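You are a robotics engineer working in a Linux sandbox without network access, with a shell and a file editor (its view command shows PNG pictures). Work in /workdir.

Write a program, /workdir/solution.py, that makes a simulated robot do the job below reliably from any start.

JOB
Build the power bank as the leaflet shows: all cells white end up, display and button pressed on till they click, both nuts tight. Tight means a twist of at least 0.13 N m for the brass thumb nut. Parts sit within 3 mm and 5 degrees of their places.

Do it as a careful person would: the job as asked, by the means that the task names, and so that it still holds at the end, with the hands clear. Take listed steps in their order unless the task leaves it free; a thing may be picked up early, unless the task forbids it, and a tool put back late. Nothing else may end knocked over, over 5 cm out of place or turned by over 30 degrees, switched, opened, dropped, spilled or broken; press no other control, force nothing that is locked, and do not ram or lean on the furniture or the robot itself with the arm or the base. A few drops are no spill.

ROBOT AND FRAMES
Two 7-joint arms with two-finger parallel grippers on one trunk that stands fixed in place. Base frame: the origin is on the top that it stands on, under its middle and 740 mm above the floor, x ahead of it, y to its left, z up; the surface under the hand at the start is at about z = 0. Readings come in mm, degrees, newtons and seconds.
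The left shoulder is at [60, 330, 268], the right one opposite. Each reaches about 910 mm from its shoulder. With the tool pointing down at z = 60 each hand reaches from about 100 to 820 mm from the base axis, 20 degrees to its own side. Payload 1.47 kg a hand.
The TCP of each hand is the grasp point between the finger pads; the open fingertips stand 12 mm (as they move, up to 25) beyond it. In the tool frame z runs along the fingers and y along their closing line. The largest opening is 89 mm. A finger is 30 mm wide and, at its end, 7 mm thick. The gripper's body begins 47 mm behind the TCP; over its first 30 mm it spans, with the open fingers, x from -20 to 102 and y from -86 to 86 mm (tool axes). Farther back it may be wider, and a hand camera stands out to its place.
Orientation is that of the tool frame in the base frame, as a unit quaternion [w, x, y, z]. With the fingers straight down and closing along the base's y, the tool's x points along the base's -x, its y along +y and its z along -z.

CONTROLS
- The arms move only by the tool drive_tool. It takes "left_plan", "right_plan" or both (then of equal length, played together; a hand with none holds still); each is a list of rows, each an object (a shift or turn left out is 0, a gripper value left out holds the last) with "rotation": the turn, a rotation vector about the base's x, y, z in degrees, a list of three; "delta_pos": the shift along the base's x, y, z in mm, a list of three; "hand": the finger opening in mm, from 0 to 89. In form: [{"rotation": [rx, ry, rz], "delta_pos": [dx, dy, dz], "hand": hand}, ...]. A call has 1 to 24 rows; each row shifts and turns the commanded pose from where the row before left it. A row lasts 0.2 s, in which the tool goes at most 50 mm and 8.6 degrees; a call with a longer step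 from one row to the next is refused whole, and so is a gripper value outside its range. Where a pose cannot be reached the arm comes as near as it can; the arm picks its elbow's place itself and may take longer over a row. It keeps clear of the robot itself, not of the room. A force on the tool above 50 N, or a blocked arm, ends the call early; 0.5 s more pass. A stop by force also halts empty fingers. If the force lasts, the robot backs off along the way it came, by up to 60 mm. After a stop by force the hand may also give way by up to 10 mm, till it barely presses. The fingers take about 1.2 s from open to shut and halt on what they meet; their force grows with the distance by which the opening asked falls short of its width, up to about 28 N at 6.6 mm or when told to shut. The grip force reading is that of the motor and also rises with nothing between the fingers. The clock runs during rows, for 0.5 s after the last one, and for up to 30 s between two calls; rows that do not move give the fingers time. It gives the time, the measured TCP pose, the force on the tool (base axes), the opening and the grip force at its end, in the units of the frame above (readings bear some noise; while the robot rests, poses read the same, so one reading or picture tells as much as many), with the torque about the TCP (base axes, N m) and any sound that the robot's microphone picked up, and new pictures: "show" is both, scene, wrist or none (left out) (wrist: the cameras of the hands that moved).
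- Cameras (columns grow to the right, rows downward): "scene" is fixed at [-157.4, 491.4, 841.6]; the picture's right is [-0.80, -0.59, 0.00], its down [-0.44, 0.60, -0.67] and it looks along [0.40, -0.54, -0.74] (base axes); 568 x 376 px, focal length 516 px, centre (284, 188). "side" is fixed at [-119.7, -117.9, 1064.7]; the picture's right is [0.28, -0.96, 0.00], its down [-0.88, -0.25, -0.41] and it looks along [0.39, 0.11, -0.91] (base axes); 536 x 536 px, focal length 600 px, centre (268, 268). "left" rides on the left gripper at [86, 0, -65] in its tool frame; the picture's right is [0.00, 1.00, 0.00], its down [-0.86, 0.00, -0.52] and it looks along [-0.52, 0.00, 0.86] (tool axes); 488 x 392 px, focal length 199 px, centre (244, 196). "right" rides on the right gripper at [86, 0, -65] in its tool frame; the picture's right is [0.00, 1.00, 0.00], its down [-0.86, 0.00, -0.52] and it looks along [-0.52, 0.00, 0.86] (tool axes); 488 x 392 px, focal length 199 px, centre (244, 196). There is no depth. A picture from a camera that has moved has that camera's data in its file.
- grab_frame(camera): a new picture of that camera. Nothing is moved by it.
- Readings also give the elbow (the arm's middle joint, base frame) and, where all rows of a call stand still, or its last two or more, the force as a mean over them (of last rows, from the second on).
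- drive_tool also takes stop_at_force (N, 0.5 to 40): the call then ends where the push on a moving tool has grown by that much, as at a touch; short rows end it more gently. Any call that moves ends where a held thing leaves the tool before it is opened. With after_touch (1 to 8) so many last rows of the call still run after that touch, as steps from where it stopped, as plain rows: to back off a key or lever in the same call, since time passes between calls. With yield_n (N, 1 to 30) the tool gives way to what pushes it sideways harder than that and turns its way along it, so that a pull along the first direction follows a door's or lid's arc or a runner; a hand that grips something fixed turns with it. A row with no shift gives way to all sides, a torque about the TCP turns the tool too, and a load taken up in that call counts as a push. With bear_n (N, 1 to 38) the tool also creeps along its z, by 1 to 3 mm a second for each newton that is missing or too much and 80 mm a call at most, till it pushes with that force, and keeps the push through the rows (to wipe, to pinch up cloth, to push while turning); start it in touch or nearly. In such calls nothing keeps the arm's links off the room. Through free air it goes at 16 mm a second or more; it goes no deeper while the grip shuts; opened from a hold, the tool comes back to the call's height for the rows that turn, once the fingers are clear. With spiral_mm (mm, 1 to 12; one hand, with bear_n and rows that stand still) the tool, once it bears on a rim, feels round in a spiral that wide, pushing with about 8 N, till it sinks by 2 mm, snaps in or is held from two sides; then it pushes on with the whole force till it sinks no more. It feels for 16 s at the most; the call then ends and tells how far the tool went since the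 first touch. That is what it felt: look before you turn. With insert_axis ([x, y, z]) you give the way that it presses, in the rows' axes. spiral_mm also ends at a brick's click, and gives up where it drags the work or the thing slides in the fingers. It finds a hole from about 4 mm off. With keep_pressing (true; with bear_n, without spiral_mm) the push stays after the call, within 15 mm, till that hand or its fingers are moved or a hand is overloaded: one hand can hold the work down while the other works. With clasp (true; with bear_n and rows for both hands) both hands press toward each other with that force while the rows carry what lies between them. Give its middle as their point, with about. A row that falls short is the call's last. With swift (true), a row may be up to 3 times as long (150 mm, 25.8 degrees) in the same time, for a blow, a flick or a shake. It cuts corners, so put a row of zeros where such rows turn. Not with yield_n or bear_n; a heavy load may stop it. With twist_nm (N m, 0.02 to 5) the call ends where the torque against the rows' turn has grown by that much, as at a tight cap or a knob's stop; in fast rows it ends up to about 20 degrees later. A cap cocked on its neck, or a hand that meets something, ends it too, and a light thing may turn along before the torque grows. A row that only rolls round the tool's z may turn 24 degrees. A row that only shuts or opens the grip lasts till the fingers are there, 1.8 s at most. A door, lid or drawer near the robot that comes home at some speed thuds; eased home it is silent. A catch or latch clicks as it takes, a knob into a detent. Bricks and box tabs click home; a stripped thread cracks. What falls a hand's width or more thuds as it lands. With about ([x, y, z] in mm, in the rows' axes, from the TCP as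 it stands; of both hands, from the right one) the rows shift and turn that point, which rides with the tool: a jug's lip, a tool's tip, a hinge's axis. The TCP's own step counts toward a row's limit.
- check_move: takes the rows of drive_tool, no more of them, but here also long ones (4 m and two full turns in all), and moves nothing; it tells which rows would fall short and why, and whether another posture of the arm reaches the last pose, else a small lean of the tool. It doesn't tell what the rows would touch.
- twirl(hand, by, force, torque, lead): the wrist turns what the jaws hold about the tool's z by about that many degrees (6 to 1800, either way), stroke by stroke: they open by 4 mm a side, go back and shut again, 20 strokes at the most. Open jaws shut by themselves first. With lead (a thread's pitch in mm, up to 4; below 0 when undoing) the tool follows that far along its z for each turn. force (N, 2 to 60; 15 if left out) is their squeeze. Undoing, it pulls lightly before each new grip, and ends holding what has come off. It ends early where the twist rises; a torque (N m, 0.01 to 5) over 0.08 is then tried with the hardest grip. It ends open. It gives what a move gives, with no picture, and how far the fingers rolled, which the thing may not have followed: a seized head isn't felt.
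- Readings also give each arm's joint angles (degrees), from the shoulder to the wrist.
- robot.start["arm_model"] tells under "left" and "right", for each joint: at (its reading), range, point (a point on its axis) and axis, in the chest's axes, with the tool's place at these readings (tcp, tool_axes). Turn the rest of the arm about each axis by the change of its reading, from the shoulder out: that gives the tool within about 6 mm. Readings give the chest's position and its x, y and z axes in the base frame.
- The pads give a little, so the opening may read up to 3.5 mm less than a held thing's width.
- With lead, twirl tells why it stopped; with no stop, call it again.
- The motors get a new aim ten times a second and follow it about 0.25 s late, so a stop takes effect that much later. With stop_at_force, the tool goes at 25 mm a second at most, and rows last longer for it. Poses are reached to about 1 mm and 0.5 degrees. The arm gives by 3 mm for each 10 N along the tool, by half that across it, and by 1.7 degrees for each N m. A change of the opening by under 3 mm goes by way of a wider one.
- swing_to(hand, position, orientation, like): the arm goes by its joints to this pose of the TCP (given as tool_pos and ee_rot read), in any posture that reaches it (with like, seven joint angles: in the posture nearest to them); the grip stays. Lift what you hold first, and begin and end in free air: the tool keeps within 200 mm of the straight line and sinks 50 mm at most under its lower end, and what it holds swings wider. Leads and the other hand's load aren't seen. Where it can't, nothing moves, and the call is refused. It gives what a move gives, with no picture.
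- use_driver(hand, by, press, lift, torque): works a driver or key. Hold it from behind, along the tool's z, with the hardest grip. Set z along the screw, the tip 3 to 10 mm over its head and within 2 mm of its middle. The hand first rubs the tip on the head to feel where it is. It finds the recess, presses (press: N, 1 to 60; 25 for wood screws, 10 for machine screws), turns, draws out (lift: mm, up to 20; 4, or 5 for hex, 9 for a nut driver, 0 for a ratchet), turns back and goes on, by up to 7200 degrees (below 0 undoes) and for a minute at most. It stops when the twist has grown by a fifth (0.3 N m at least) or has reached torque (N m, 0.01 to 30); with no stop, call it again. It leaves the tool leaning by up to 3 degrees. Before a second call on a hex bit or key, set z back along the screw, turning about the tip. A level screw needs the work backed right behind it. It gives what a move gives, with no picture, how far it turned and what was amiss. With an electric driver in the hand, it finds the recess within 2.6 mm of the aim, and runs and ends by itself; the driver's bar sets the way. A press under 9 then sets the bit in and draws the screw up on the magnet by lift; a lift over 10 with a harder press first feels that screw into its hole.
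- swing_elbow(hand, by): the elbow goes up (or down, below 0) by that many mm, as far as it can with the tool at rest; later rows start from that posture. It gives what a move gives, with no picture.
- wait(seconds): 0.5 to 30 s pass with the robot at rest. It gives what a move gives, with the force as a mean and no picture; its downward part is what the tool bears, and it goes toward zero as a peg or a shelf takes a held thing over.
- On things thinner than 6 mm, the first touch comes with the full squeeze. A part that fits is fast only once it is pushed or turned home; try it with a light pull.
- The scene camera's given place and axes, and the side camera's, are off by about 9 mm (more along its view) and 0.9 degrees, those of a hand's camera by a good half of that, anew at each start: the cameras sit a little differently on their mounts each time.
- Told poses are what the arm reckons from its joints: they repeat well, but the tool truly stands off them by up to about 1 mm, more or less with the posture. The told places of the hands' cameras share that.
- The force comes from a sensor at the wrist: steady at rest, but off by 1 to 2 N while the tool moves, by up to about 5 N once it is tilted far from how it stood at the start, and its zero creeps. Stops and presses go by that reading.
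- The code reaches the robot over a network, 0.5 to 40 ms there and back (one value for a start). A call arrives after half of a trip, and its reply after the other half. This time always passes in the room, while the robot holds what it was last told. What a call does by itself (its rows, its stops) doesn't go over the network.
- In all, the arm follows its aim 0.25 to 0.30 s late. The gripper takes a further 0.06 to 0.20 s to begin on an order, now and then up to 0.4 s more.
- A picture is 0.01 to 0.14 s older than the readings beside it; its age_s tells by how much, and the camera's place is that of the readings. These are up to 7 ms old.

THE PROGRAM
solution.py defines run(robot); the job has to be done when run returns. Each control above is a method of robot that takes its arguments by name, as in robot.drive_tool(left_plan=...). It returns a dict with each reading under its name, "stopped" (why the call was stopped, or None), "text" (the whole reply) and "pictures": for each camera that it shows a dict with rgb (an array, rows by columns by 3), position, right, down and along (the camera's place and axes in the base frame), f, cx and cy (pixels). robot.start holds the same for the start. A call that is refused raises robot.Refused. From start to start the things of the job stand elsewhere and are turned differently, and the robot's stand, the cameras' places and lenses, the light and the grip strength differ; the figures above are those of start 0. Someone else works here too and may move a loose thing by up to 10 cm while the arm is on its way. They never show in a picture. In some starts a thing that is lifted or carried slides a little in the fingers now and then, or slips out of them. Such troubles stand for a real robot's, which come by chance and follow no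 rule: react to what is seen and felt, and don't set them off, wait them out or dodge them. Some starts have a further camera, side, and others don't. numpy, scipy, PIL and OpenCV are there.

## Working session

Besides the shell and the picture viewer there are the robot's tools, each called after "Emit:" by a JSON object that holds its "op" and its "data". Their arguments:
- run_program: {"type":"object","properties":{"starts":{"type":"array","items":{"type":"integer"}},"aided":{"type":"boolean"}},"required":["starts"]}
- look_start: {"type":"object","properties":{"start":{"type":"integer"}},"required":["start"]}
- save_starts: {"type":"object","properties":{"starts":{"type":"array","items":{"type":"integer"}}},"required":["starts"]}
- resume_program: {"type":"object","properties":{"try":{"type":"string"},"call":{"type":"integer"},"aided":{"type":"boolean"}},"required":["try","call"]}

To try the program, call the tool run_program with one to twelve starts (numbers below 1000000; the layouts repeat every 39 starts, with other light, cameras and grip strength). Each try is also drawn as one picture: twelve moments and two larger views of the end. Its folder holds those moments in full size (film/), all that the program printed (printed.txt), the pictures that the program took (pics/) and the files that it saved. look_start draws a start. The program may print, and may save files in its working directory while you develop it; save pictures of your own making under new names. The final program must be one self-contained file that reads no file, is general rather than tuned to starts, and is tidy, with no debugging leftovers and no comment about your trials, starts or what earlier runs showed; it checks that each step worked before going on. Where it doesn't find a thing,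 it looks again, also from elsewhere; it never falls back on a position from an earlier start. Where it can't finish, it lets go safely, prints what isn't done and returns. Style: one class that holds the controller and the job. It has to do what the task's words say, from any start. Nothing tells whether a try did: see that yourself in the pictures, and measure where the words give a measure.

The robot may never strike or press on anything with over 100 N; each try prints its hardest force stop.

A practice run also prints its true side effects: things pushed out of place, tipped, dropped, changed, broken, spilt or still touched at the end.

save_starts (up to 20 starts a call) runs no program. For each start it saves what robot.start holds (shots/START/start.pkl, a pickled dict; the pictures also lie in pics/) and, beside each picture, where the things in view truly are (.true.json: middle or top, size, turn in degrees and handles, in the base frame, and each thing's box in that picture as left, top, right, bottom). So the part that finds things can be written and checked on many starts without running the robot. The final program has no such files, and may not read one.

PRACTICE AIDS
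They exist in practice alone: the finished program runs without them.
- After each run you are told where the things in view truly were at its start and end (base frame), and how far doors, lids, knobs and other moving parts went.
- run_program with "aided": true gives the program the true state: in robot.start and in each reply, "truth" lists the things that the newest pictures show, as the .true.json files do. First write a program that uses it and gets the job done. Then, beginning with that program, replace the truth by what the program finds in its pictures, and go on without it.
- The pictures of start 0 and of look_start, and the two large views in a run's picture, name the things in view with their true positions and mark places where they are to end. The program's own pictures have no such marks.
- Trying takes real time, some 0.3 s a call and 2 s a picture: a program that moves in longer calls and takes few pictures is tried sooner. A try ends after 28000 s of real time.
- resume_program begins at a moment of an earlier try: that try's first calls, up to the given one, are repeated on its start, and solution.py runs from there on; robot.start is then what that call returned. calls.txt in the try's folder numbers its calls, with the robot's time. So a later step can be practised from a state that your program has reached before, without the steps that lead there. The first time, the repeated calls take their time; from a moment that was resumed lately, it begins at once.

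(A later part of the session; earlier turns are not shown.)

```bash
cd /workdir && ls && wc -l src/*.py dev.py && cat build.sh && cat src/10_geometry.py src/20_robot.py
```

```text
__pycache__
build.sh
bundle0.py
bundle1.py
bundle2.py
calib0.pkl
carve.pkl
carve.py
carvev.py
cols.py
core.py
data.py
det1.py
det2.py
det3.py
dev.py
dev_load.py
dims.py
exp_a.py
exp_b.py
exp_collect.py
exp_lib.py
exp_run.py
exp_survey.py
fing.py
kin0.py
lg.py
lib0.py
lib1.py
m1.py
models0.py
ortho.py
parts1.py
pics
poses1.pkl
post.py
runs
shots
solution.py
sph.py
src
src_v1
start0
t1.py
t2.py
t3.py
t4.py
t5.py
t6.py
tools.py
v
vd.py
  115 src/10_geometry.py
  131 src/20_robot.py
  155 src/30_edges.py
  133 src/35_parts.py
  223 src/40_finding.py
  256 src/50_motion.py
  148 src/60_seeing.py
  364 src/70_handling.py
   72 dev.py
 1597 total
#!/bin/bash
cd /workdir; cat src/*.py > core.py
if [ -n "$1" ]; then cat core.py dev.py "$@" > solution.py; else cp core.py solution.py; fi
python3 -m py_compile solution.py && wc -l solution.py; date
import cv2
import numpy as np
from scipy.spatial.transform import Rotation
from types import SimpleNamespace

# ----------------------------------------------------------------------------------------------
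# Poses (4 x 4, mm and degrees) and solids
# ----------------------------------------------------------------------------------------------

HANDS = ("left", "right")
DOWN = np.diag([-1.0, 1.0, -1.0, 1.0])


def shift(x=0.0, y=0.0, z=0.0):
    pose = np.eye(4)
    pose[:3, 3] = x, y, z
    return pose


def turn(x=0.0, y=0.0, z=0.0):
    pose = np.eye(4)
    pose[:3, :3] = Rotation.from_rotvec([x, y, z], degrees=True).as_matrix()
    return pose


def inverse(pose):
    result = np.eye(4)
    result[:3, :3] = pose[:3, :3].T
    result[:3, 3] = -pose[:3, :3].T @ pose[:3, 3]
    return result


def apply(pose, points):
    """Points (n, 3) moved by one pose, or by each of a stack of poses."""
    return np.asarray(points) @ np.swapaxes(pose[..., :3, :3], -1, -2) + pose[..., None, :3, 3]


def step_between(start, end):
    """Shift and rotation vector from one pose to another, in the axes that both are given in."""
    rotation = Rotation.from_matrix(end[:3, :3] @ start[:3, :3].T).as_rotvec(degrees=True)
    return end[:3, 3] - start[:3, 3], rotation


def stepped(pose, delta, rotation):
    result = turn(*rotation) @ pose
    result[:3, 3] = pose[:3, 3] + delta
    return result


def poses_between(start, end, mm, degrees):
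    delta, rotation = step_between(start, end)
    count = max(1, int(np.ceil(max(np.linalg.norm(delta) / mm, np.linalg.norm(rotation) / degrees))))
    return [stepped(start, delta * k / count, rotation * k / count) for k in range(1, count + 1)]


def yaw_of(pose):
    return np.degrees(np.arctan2(pose[1, 0], pose[0, 0]))


def tilt_of(pose):
    return np.degrees(np.arccos(np.clip(abs(pose[2, 2]), 0, 1)))


def level(pose, z=None):
    """The upright pose at the same place and with the same yaw."""
    return shift(pose[0, 3], pose[1, 3], pose[2, 3] if z is None else z) @ turn(z=yaw_of(pose))


def distance(a, b):
    return float(np.linalg.norm(a[:3, 3] - b[:3, 3]))


def prism(length, width, bottom, top, radius=0.0, x=0.0, y=0.0):
    """An upright block with rounded corners; a cylinder if the radius is half its width."""
    return SimpleNamespace(pose=shift(x, y, (bottom + top) / 2), radius=radius,
                           half=np.array([length, width, top - bottom]) / 2)


def cylinder(diameter, bottom, top, x=0.0, y=0.0):
    return prism(diameter, diameter, bottom, top, diameter / 2, x, y)


def placed(pose, solids):
    return [SimpleNamespace(pose=pose @ s.pose, radius=s.radius, half=s.half) for s in solids]


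def depth_outside(solid, points):
    """Signed distance of points from a solid."""
    local = np.abs((points - solid.pose[:3, 3]) @ solid.pose[:3, :3]) - solid.half
    x, y, z = local[..., 0] + solid.radius, local[..., 1] + solid.radius, local[..., 2]
    flat = np.hypot(np.maximum(x, 0), np.maximum(y, 0)) + np.minimum(np.maximum(x, y), 0) - solid.radius
    return np.hypot(np.maximum(flat, 0), np.maximum(z, 0)) + np.minimum(np.maximum(flat, z), 0)


def gap_to(solids, centres, radii, limit=40.0):
    """Smallest gap, up to limit, between the solids and each set of balls (..., n, 3)."""
    gap = np.full(centres.shape[:-2], limit)
    low, high = centres.reshape(-1, 3).min(0), centres.reshape(-1, 3).max(0)
    for solid in solids:
        reach = np.abs(solid.pose[:3, :3]) @ solid.half + limit + np.max(radii)
        if (solid.pose[:3, 3] + reach > low).all() and (solid.pose[:3, 3] - reach < high).all():
            gap = np.minimum(gap, (depth_outside(solid, centres) - radii).min(-1))
    return gap


def gap_between(centres, radii, others, other_radii):
    """Smallest gap between two sets of balls."""
    apart = np.linalg.norm(centres[..., :, None, :] - others[..., None, :, :], axis=-1)
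    return (apart - radii[:, None] - other_radii).min((-1, -2))


def grid(*axes):
    return np.stack(np.meshgrid(*axes, indexing="ij"), -1).reshape(-1, len(axes)).astype(float)


# ----------------------------------------------------------------------------------------------
# The robot's shape and kinematics
# ----------------------------------------------------------------------------------------------

# Balls that cover the right arm with all joints at zero: link, centre from the arm's foot, radius.
ARM_BALLS = np.array([
    (1, 0, 0, 267, 52), (2, 0, 72, 267, 52), (2, 0, 72, 330, 50), (2, 0, 72, 390, 55), (2, 0, 0, 435, 48),
    (3, 5, 0, 480, 46), (3, 30, 0, 525, 48), (3, 52, 15, 561, 52),
    (4, 52, -72, 561, 62), (4, 15, -68, 600, 56), (4, -25, -62, 640, 56), (4, -25, -15, 675, 46),
    (4, -25, 0, 715, 44), (5, -25, 0, 750, 42), (5, -25, -35, 795, 42), (5, -25, -70, 845, 38),
    (5, -25, -70, 903, 45), (6, -25, 5, 903, 48), (6, -65, 0, 903, 45), (6, -101, 0, 895, 52),
    (6, -101, 0, 950, 42), (7, -101, 0, 985, 44)], float)
ARM_LINKS, ARM_RADII = ARM_BALLS[:, 0].astype(int), ARM_BALLS[:, 4]
ARM_FOOT = [cylinder(130, 0, 14), cylinder(96, 0, 267), prism(60, 60, 0, 60, 10, x=-60)]
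CAMERA_POST = [cylinder(100, 0, 70), prism(172, 76, 60, 150, 25, x=-20)] + placed(
    shift(-15, 0, 150) @ turn(y=-14), [cylinder(44, 0, 640), prism(150, 150, 590, 740, 20)])
NOMINAL_MOUNT = np.array([[0, -0.8559, -0.5172, 86], [1, 0, 0, 0], [0, -0.5172, 0.8559, -65], [0, 0, 0, 1.0]])
FINGER_HALF_WIDTH = 16.0


def tip_reach(opening):
    """How far the fingertips stand beyond the TCP; the fingers move on an arc."""
    return np.sqrt(55.0 ** 2 - ((opening - 17.0) / 2) ** 2) - 29.8


def gripper_balls(opening):
    """Balls (x, y, z, radius) that cover the gripper in the tool frame, finest at the fingertips."""
    inner, tip = opening / 2, tip_reach(opening)
    elbow = np.array([np.interp(opening, (10, 45, 89), v) for v in ((51, 67, 82), (-44, -53, -71))])
    knuckle = np.array([inner + 11, tip - 47])
    across = np.linspace(-15, 15, 6)
    half = [grid(across, (inner + 1, inner + 6), (tip - 1, tip - 7), [1]),
            grid(across[[0, 2, 3, 5]], (inner + 2, inner + 10.5), (tip - 16, tip - 26, tip - 36), [2]),
            grid((-8, 8), [knuckle[0]], [knuckle[1]], [9]),
            [(0, *(knuckle + (elbow - knuckle) * s), 10) for s in (0.35, 0.7, 1.0)],
            grid((-10, 10), (14, 40), [-60], [13]), grid([0], [26], (-80, -110, -140), [32]),
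            grid((-47,), [7], (-95, -115), [13]), grid((90, 104), [6], (-78, -88), [12])]
    half = np.concatenate([np.asarray(part, float) for part in half])
    middle = [(0, 0, -125, 38), (0, 0, -155, 40), (45, 0, -114, 8), (62, 0, -104, 8), (77, 0, -95, 8)]
    return np.concatenate([half, half * (1, -1, 1, 1), middle])


def gripper_blinds(opening):
    """Blocks that stand for the gripper where it hides things from its own camera."""
    inner, tip = opening / 2 - 0.5, tip_reach(opening) - 2
    fingers = [block for side in (-1, 1) for block in (
        prism(32, 13, tip - 41, tip, y=side * (inner + 6.5)), prism(32, 60, -80, tip - 33, y=side * (inner + 33)))]
    return fingers + [prism(50, 110, -160, -47)]


def link_poses(points, axes, angles):
    """Displacement (n, 8, 4, 4) of each link for n sets of joint angles."""
    angles = np.radians(np.atleast_2d(angles))[..., None, None]
    cross = np.cross(np.eye(3), axes[:, None])
    joints = np.tile(np.eye(4), (len(angles), 7, 1, 1))
    joints[..., :3, :3] += np.sin(angles) * cross + (1 - np.cos(angles)) * (cross @ cross)
    joints[..., :3, 3] = points - (joints[..., :3, :3] @ points[..., None])[..., 0]
    links = [np.broadcast_to(np.eye(4), joints[:, 0].shape)]
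    for k in range(7):
        links.append(links[-1] @ joints[:, k])
    return np.stack(links, 1)


def arm_from(model, chest):
    """The arm's description, brought to the posture with all joints at zero."""
    axes = np.array(model["axis"]) / np.linalg.norm(model["axis"], axis=1)[:, None]
    points = np.array(model["point"]) + chest
    links = link_poses(points, axes, -np.array(model["at"]))[0]
    tool = shift(*(model["tcp"] + chest))
    tool[:3, :3] = Rotation.from_matrix(np.array(model["tool_axes"]).T).as_matrix()
    side = np.sign(axes[0, 2])
    foot = points[0] * (1, 1, 0)
    return SimpleNamespace(points=apply(links[1:], points[:, None])[:, 0], tool=links[7] @ tool,
                           axes=(links[1:, :3, :3] @ axes[..., None])[..., 0], side=side, foot=foot,
                           limits=np.array(model["range"]), balls=ARM_BALLS[:, 1:4] * (1, side, 1) + foot)


def arm_state(arm, angles):
    """Tool poses and the centres of the arm's balls for sets of joint angles."""
    links = link_poses(arm.points, arm.axes, angles)
    return links[:, 7] @ arm.tool, apply(links[:, ARM_LINKS], arm.balls[:, None])[:, :, 0]


def solve_joints(arm, target, angles, rounds):
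    """Moves each set of joint angles to the target by the least motion; tells which got there."""
    angles = np.array(angles, float).reshape(-1, 7)
    for _ in range(rounds + 1):
        links = link_poses(arm.points, arm.axes, angles)
        tool = links[:, 7] @ arm.tool
        axes = (links[:, 1:, :3, :3] @ arm.axes[..., None])[..., 0]
        lever = tool[:, None, :3, 3] - apply(links[:, 1:], arm.points[:, None])[:, :, 0]
        columns = np.concatenate([np.cross(axes, lever) / 300, axes], -1)
        rotation = Rotation.from_matrix(target[:3, :3] @ tool[:, :3, :3].transpose(0, 2, 1)).as_rotvec()
        error = np.c_[(target[:3, 3] - tool[:, :3, 3]) / 300, rotation]
        normal = columns.transpose(0, 2, 1) @ columns + 1e-4 * np.eye(6)
        change = (columns @ np.linalg.solve(normal, error[..., None]))[..., 0]
        angles += np.degrees(change / np.maximum(1, np.abs(change).max(1) / 0.5)[:, None])
    return angles, np.linalg.norm(error, axis=1) < 2e-3


def postures_for(arm, target, near):
    """Distinct postures in which the arm reaches the target, the elbow swung to various sides."""
    offset = target[:3, 3] - 200 * target[:3, 2] - arm.foot
    heading = np.degrees(np.arctan2(offset[1] * arm.side, offset[0]))
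    seeds = [(heading - swivel * share, lean, swivel, 120, 0, 70, 0)
             for swivel, share in ((0, 0), (25, 0), (-25, 0), (45, 0.6), (-45, 0.6), (90, 0.6), (-90, 0.6))
             for lean in (-25, 30)]
    if np.hypot(*offset[:2]) < 330:
        seeds += [(heading - swivel, 10, swivel, 150, flip, -20, 0)
                  for swivel in (0, 70, -70) for flip in (150, -150, 100, -100)]
    seeds = np.array(seeds + [near], float)
    tools = arm_state(arm, seeds)[0][:, :3]
    roll = np.arctan2(tools[..., 1] @ target[:3, 0], tools[..., 0] @ target[:3, 0])
    seeds[:, 6] += np.degrees(roll) * arm.side
    angles, reached = solve_joints(arm, target, seeds, 14)
    angles[:, ::2] = (angles[:, ::2] + 180) % 360 - 180
    distinct = []
    for posture in angles[reached & (joint_room(arm, angles) > 3)]:
        if all(np.abs(posture - other).max() > 8 for other in distinct):
            distinct.append(posture)
    return np.array(distinct).reshape(-1, 7)


def joint_room(arm, angles):
    return np.minimum(angles - arm.limits[:, 0], arm.limits[:, 1] - angles).min(-1)


def joint_line(start, end, degrees=3.0):
    return np.linspace(start, end, 2 + int(np.abs(end - start).max() / degrees))
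```

```bash
cd /workdir && cat src/30_edges.py src/35_parts.py
```

```text
# ----------------------------------------------------------------------------------------------
# Fitting a model's edges to pictures
# ----------------------------------------------------------------------------------------------

EDGE = np.dtype([("point", float, 3), ("span", float, 3), ("face", float, 3), ("wall", float, 3),
                 ("flat", bool), ("shade", float)])
EDGE_STEP = 2.5


def edges_of(solid, style="outline", shade=0):
    """Short pieces of a solid's edges: of its "outline", of a "cutout", or of its top as a flat "mark".

    shade is 1 where the inside is lighter than the outside, -1 where it is darker, else 0."""
    (length, width, height), radius = solid.half, solid.radius
    facets = 1 if radius == 0 else 3 if radius < min(length, width) else 6
    angles = np.radians(np.linspace(0, 90, facets + 1) + 90 * np.arange(4)[:, None])
    middles = np.array([(1, 1), (-1, 1), (-1, -1), (1, -1)]) * (length - radius, width - radius)
    corners = (middles[:, None] + radius * np.stack([np.cos(angles), np.sin(angles)], -1)).reshape(-1, 2)
    corners = np.c_[corners, np.zeros(len(corners))]
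    corners = corners[np.linalg.norm(np.roll(corners, -1, 0) - corners, axis=1) > 1e-6]
    sides, up = np.roll(corners, -1, 0) - corners, np.array([0, 0, 1.0])
    walls = np.cross(sides, up) / np.linalg.norm(sides, axis=1)[:, None] * (-1 if style == "cutout" else 1)
    lines = []
    for corner, side, wall, last_wall in zip(corners, sides, walls, np.roll(walls, 1, 0)):
        lines.append((corner + height * up, side, up, wall))
        if style != "mark":
            lines.append((corner - height * up, side, -up, wall))
        if style == "outline":
            lines.append((corner - height * up, 2 * height * up, last_wall, wall))
    pieces = []
    for start, span, face, wall in lines:
        count = int(np.ceil(np.linalg.norm(span) / EDGE_STEP))
        pieces += [(start + span * (k + 0.5) / count, span / count, face, wall, style == "mark", shade)
                   for k in range(count)]
    return placed_edges(solid.pose, np.array(pieces, EDGE))


def placed_edges(pose, edges):
    edges = edges.copy()
    edges["point"] = apply(pose, edges["point"])
    for name in ("span", "face", "wall"):
        edges[name] = edges[name] @ pose[:3, :3].T
    return edges


def view_of(picture, pose, blinds=()):
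    """A picture with its camera's pose, and the solids close to the camera that hide things from it."""
    image = cv2.GaussianBlur((picture["rgb"].astype(np.float32) / 255) ** 2.2, (0, 0), 0.6)
    return SimpleNamespace(image=image, pose=pose, focus=picture["f"], blinds=list(blinds),
                           centre=np.array([picture["cx"], picture["cy"]]) - 0.5)


def project(view, points):
    """The pixels of points, and whether they lie within the picture."""
    seen = (points - view.pose[:3, 3]) @ view.pose[:3, :3]
    pixels = view.centre + view.focus * seen[..., :2] / np.maximum(seen[..., 2:], 1)
    inside = (pixels > 2).all(-1) & (pixels < np.array(view.image.shape[1::-1]) - 3).all(-1)
    return pixels, inside & (seen[..., 2] > 20)


def hidden(eye, points, solids):
    """Which points the solids, taken as boxes, hide from the eye."""
    result = np.zeros(points.shape[:-1], bool)
    for solid in solids:
        start = (eye - solid.pose[:3, 3]) @ solid.pose[:3, :3]
        way = (points - eye) @ solid.pose[:3, :3] + 1e-9
        half = solid.half - np.array([0.2, 0.2, 0]) * solid.radius
        first, second = (-half - start) / way, (half - start) / way
        enter, leave = np.minimum(first, second).max(-1), np.maximum(first, second).min(-1)
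        result |= (enter < leave) & (leave > 0) & (enter < 0.99)
    return result


def sample(image, pixels):
    return cv2.remap(image, pixels.astype(np.float32), None, cv2.INTER_CUBIC, borderMode=cv2.BORDER_REPLICATE)


def look_across(edges, pose, view, reach, blinds=()):
    """Looks across each visible edge piece, reach pixels to either side, at every half pixel.

    Gives how far each piece moves in the picture per mm and degree of the part, its weight, and the
    strength of the picture's edges along that line."""
    local = inverse(pose) @ view.pose
    rays = local[:3, 3] - edges["point"]
    facing, walled = (edges["face"] * rays).sum(1) > 0, (edges["wall"] * rays).sum(1) > 0
    points = apply(pose, edges["point"])
    pixels, inside = project(view, points)
    keep = inside & np.where(edges["flat"], facing, facing != walled)
    keep[keep] = ~hidden(view.pose[:3, 3], points[keep], view.blinds + list(blinds))
    edges, rays, pixels = edges[keep], rays[keep], pixels[keep]
    if not len(edges):
        return np.zeros((0, 6)), np.zeros(0), np.zeros((0, 4 * reach + 1))
    planes = np.cross(rays, edges["span"])
    planes *= np.sign((planes * (edges["wall"] + edges["face"] * ~edges["flat"][:, None])).sum(1))[:, None]
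    normals, depths = planes @ local[:3, :2], -rays @ local[:3, 2]
    sizes = np.linalg.norm(normals, axis=1) + 1e-9
    normals /= sizes[:, None]
    gains = planes * (view.focus / depths / sizes)[:, None]
    motion = np.c_[gains, np.radians(np.cross(edges["point"], gains))]
    weights = np.minimum(1, view.focus * sizes / depths ** 2 / 2)
    line = pixels[:, None] + normals[:, None] * np.arange(-reach - 0.5, reach + 1, 0.5)[:, None]
    aside = 0.6 * weights[:, None, None] * normals[:, None, ::-1] * (1, -1)
    colours = (sample(view.image, line + aside) + sample(view.image, line - aside)) / 2
    change = colours[:, :-2] - colours[:, 2:]
    strength = np.linalg.norm(change, axis=2) * (change.sum(2) * edges["shade"][:, None] >= 0)
    brightness = cv2.dilate(np.linalg.norm(colours, axis=2), np.ones((1, 13)))[:, 1:-1]
    return motion, weights, strength / (brightness + 0.015)


def nearest_edges(strength, tolerance):
    """For each line the offset of its best edge near the middle, and how far that can be trusted."""
    before, here, after = strength[:, :-2], strength[:, 1:-1], strength[:, 2:]
    peaks = (here >= before) & (here > after)
    offsets = (np.arange(here.shape[1]) - here.shape[1] // 2
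               + (before - after) / np.minimum(2 * (before + after - 2 * here), -1e-6)) / 2
    trust = peaks * here ** 2 / (here ** 2 + 0.07 ** 2) / (1 + (offsets / tolerance) ** 2) ** 2
    best = np.arange(len(trust)), trust.argmax(1)
    return np.where(peaks[best], offsets[best], 0), trust[best]


def nudged(pose, offset):
    return pose @ shift(*offset[:3]) @ turn(*offset[3:])


def fit(edges, pose, views, spread, blinds=()):
    """Fits the edges to the views; spread tells how far the pose may be off (mm and degrees, own axes).

    Gives the pose, the share of the edges that the pictures bear out, and how much of them is in view."""
    def measured(offset, reach):
        found = [look_across(edges, nudged(pose, offset), view, reach, blinds) for view in views]
        return [np.concatenate(part) for part in zip(*found)]

    spread, reach = np.array(spread, float), 20
    motion, weights, strength = measured(np.zeros(6), reach)
    if weights.sum() < 4:
        return pose, 0.0, 0.0
    some = np.linspace(0, len(weights) - 1, min(len(weights), 300)).astype(int)
    merit = (strength ** 2 / (strength ** 2 + 0.1 ** 2) * weights[:, None])[some]
    random, parents = np.random.default_rng(0), np.zeros((1, 6))
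    for scale, blur in ((1.0, 2.0), (0.4, 1.5), (0.2, 1.0), (0.1, 0.5)):
        trials = np.repeat(parents, 800 // len(parents), 0) + random.normal(size=(800, 6)) * spread * scale
        trials = np.r_[parents, trials]
        columns = np.clip(np.rint(2 * (trials @ motion[some].T + reach)), 0, 4 * reach).astype(int)
        scores = cv2.GaussianBlur(merit, (9, 1), blur)[np.arange(len(some)), columns].sum(1) / weights[some].sum()
        parents = trials[np.argsort(0.004 * ((trials / spread) ** 2).sum(1) - scores)[:16]]
    offset = parents[0]
    for tolerance in (1.5, 1.2, 1.0, 0.8, 0.8):
        motion, weights, strength = measured(offset, 3)
        misses, trust = nearest_edges(strength, tolerance)
        weighted = motion.T * weights * trust
        offset = offset + np.linalg.solve(weighted @ motion + np.diag(spread ** -2),
                                          weighted @ misses - offset / spread ** 2)
    return nudged(pose, offset), (weights * trust).sum() / max(weights.sum(), 4), weights.sum()


# ----------------------------------------------------------------------------------------------
# The parts. Each one's origin is the middle of its underside, with x along its length.
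# ----------------------------------------------------------------------------------------------

RODS = (-47.5, 47.5)
ROD_TOP = 108.0
BORES = grid((-31.5, -10.5, 10.5, 31.5), (-10.5, 10.5))
UNSEEN, OTHER, BLUE, NAVY, PURPLE, RED, ORANGE, BRASS, GREEN, BROWN, WHITE, DARK = range(12)
SOLID_COLOURS = [OTHER, NAVY, PURPLE, RED, ORANGE, BRASS, GREEN, WHITE, DARK]


def mark(length, width, z, radius=0.0, x=0.0, y=0.0, shade=0):
    return edges_of(prism(length, width, z, z, radius, x, y), "mark", shade)


def spot(diameter, z, x=0.0, y=0.0, shade=-1):
    return mark(diameter, diameter, z, diameter / 2, x, y, shade)


def kind_of(name, colour, count, body, features, extras=(), shade=0, turns=2, leans=False):
    """turns is the number of ways round that look alike (0 if round); leans: it may lie aslant on a stand."""
    length, width, height = 2 * body.half
    return SimpleNamespace(name=name, colour=colour, count=count, length=length, width=width, height=height,
                           radius=body.radius, solids=[body, *extras], turns=turns, leans=leans,
                           edges=np.concatenate([edges_of(body, shade=shade), *features]))


def walls(top):
    return ([prism(114, 2.7, 0, top, y=y) for y in (-24.65, 24.65)]
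            + [prism(2.7, 52, 0, top, x=x) for x in (-55.65, 55.65)])


def strips_and_holes(z):
    return [mark(76, 8, z + 0.25, y=y) for y in (-10.5, 10.5)] + [spot(4.9, z, x) for x in RODS]


BASE = kind_of("base", DARK, 1, prism(114, 52, 0, 12, 4),
               [mark(108.5, 46.5, 12, 2, shade=-1)] + [edges_of(cylinder(3.9, 14, ROD_TOP, x)) for x in RODS],
               [cylinder(4, 0, ROD_TOP, x) for x in RODS], shade=-1)
PLATE = kind_of("contact plate", GREEN, 1, prism(107, 45, 0, 5.1, 2.5), strips_and_holes(5.1), leans=True)
HOLDER = kind_of("cell holder", DARK, 1, prism(107, 45, 0, 24, 2.5),
                 [spot(19, 24, x, y) for x, y in BORES] + [spot(4.8, 24, x) for x in RODS], shade=-1)
CELL = kind_of("cell", PURPLE, 8, cylinder(18.2, 0, 64.7), [spot(14, 65, shade=1)], turns=0)
CAP = kind_of("cell cap", ORANGE, 1, prism(107, 45, 0, 14, 2.5), strips_and_holes(14))
SPACER = kind_of("spacer", WHITE, 2, cylinder(12, 0, 10), [spot(12, 10, shade=1), spot(5, 10)], turns=0)
BOARD = kind_of("control board", NAVY, 1, prism(106, 43, 0, 2, 3),
                [spot(5, 2, x, shade=0) for x in RODS] + [mark(14, 6.5, 14, 0, -28, y, 1) for y in (-9, 9)]
                + [mark(14, 5, 8.4, x=6, shade=1), mark(20, 16, 4.8, x=6), mark(7, 7, 4.3, x=30, shade=1),
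                   mark(9, 9, 5.2, 0, 27, 14)],
                [prism(14, 24.5, 2, 14, x=-28), prism(4, 9, 2, 14, x=-14), prism(20, 16, 2, 4.8, x=6),
                 prism(14, 5, 2, 8.4, x=6), prism(7, 7, 2, 9, x=30), prism(9, 9, 2, 5.2, 0, 27, 14)],
                turns=1, leans=True)
BUTTON = kind_of("button", RED, 1, cylinder(11.2, 0, 11.2), [spot(11, 11.2, shade=0)], turns=0)
DISPLAY = kind_of("display", WHITE, 1, prism(26.3, 20.2, 0, 9.7, 0.5),
                  [mark(26.4, 20.4, 9.7, shade=1), mark(22.5, 16.5, 9.7, shade=-1)])
CASE = kind_of("case", WHITE, 1, prism(114, 52, 0, 80, 4),
               [mark(114, 52, 80, 4, shade=1), mark(108.5, 46.4, 80, 2, shade=-1)])
LID = kind_of("lid", DARK, 1, prism(114, 52, 0, 8, 4),
              [spot(4.8, 8, x) for x in RODS] + [mark(15, 7.6, 8, 2, -28, y) for y in (-9, 9)]
              + [mark(28, 22, 8, 2, 6), spot(13.9, 8, 30, shade=0), mark(5, 10.6, 8, 2.4, -14, shade=-1)],
              turns=1, leans=True)
NUT = kind_of("thumb nut", BRASS, 2, cylinder(18, 0, 9.9), [spot(18, 9.8, shade=0), spot(5, 9.5)], turns=0)
RACK = kind_of("rack", BROWN, 1, prism(190, 90, 0, 16, 2), [mark(190, 90, 16, 2)])
TRAY = kind_of("tray", BRASS, 1, prism(110, 90, 0, 20, 10), [])
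PARTS = (BASE, PLATE, HOLDER, CELL, CAP, SPACER, BOARD, BUTTON, DISPLAY, CASE, LID, NUT)


def load_balls(kind, in_hand):
    """Balls that cover a held thing, in the tool frame."""
    balls = []
    for solid in placed(in_hand, kind.solids):
        inner = np.maximum(solid.half - 4, 0)
        balls += list(apply(solid.pose, grid(*(np.linspace(-h, h, 1 + int(np.ceil(h / 14))) for h in inner))))
    return np.c_[balls, np.full(len(balls), 5.5)]


def held_by(kind, hold, tips, offsets=(0,), drop=0):
    """The width between the fingers, their tips' height on the part, and the places along it to hold it at.

    drop is how far above its seat the part may be let go if the fingers cannot follow it all the way."""
    vars(kind).update(hold=hold, tips=tips, offsets=offsets, drop=drop)


def goes_to(kind, seats, entry, guide):
    """The part's seats on the base, the height at which it begins to fit tightly, and the part it fits there."""
    vars(kind).update(seats=[shift(*seat) for seat in seats], entry=entry, guide=guide)


BASE.solids[:1] = [prism(114, 52, 0, 3, 4)] + walls(12)
CASE.solids[:1] = walls(80)
ALONG = (0, 14, -14, 27, -27)
held_by(BASE, 52, 4, (-16, 16, 0))
held_by(PLATE, 45, 0, ALONG, drop=17)
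held_by(HOLDER, 45, 9, ALONG)
held_by(CELL, 18.2, 52, drop=16)
held_by(CAP, 45, 2, ALONG)
held_by(SPACER, 12, 2)
held_by(BOARD, 24.5, 4, (-28,))
held_by(BUTTON, 11.2, 4)
held_by(DISPLAY, 20.2, 2.5, (0, 5, -5))
held_by(CASE, 52, 55, ALONG)
held_by(LID, 52, 1, ALONG)
held_by(NUT, 18, 3.5)
goes_to(PLATE, [(0, 0, 3)], ROD_TOP, BASE)
goes_to(HOLDER, [(0, 0, 8)], ROD_TOP, BASE)
goes_to(CELL, [(x, y, 8) for x, y in BORES], 32, HOLDER)
goes_to(CAP, [(0, 0, 61)], ROD_TOP, BASE)
goes_to(SPACER, [(x, 0, 75) for x in RODS], ROD_TOP, BASE)
goes_to(BOARD, [(0, 0, 85)], ROD_TOP, BASE)
goes_to(BUTTON, [(30, 0, 89.3)], 95, BOARD)
goes_to(DISPLAY, [(6, 0, 89.6)], 95, BOARD)
goes_to(CASE, [(0, 0, 12)], 88, CAP)
goes_to(LID, [(0, 0, 92)], ROD_TOP, CASE)
goes_to(NUT, [(x, 0, 100) for x in RODS], ROD_TOP, LID)
BOARD.seats.append(BOARD.seats[0] @ turn(z=180))


def ways_round(kind):
    """The turns about its own upright axis that leave a part looking the same."""
    return [turn(z=yaw) for yaw in np.arange(0, 360, 360 / (kind.turns or 24))]


def grips_on(kind):
    """Tool poses in the part's frame, each with a cost, the best first."""
    return [(abs(x - kind.offsets[0]) / 9, shift(x, 0, kind.tips + tip_reach(kind.hold)) @ turn(z=yaw) @ DOWN)
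            for x in kind.offsets for yaw in ((0, 180) if kind.turns == 1 else (0,))]


def above(tool, hanging=0.0):
    """The pose over the given one at which the fingers, and what hangs from them, pass over everything."""
    return shift(z=max(0, CLEAR_HEIGHT + 26 + max(hanging, 0) - tool[2, 3])) @ tool
```

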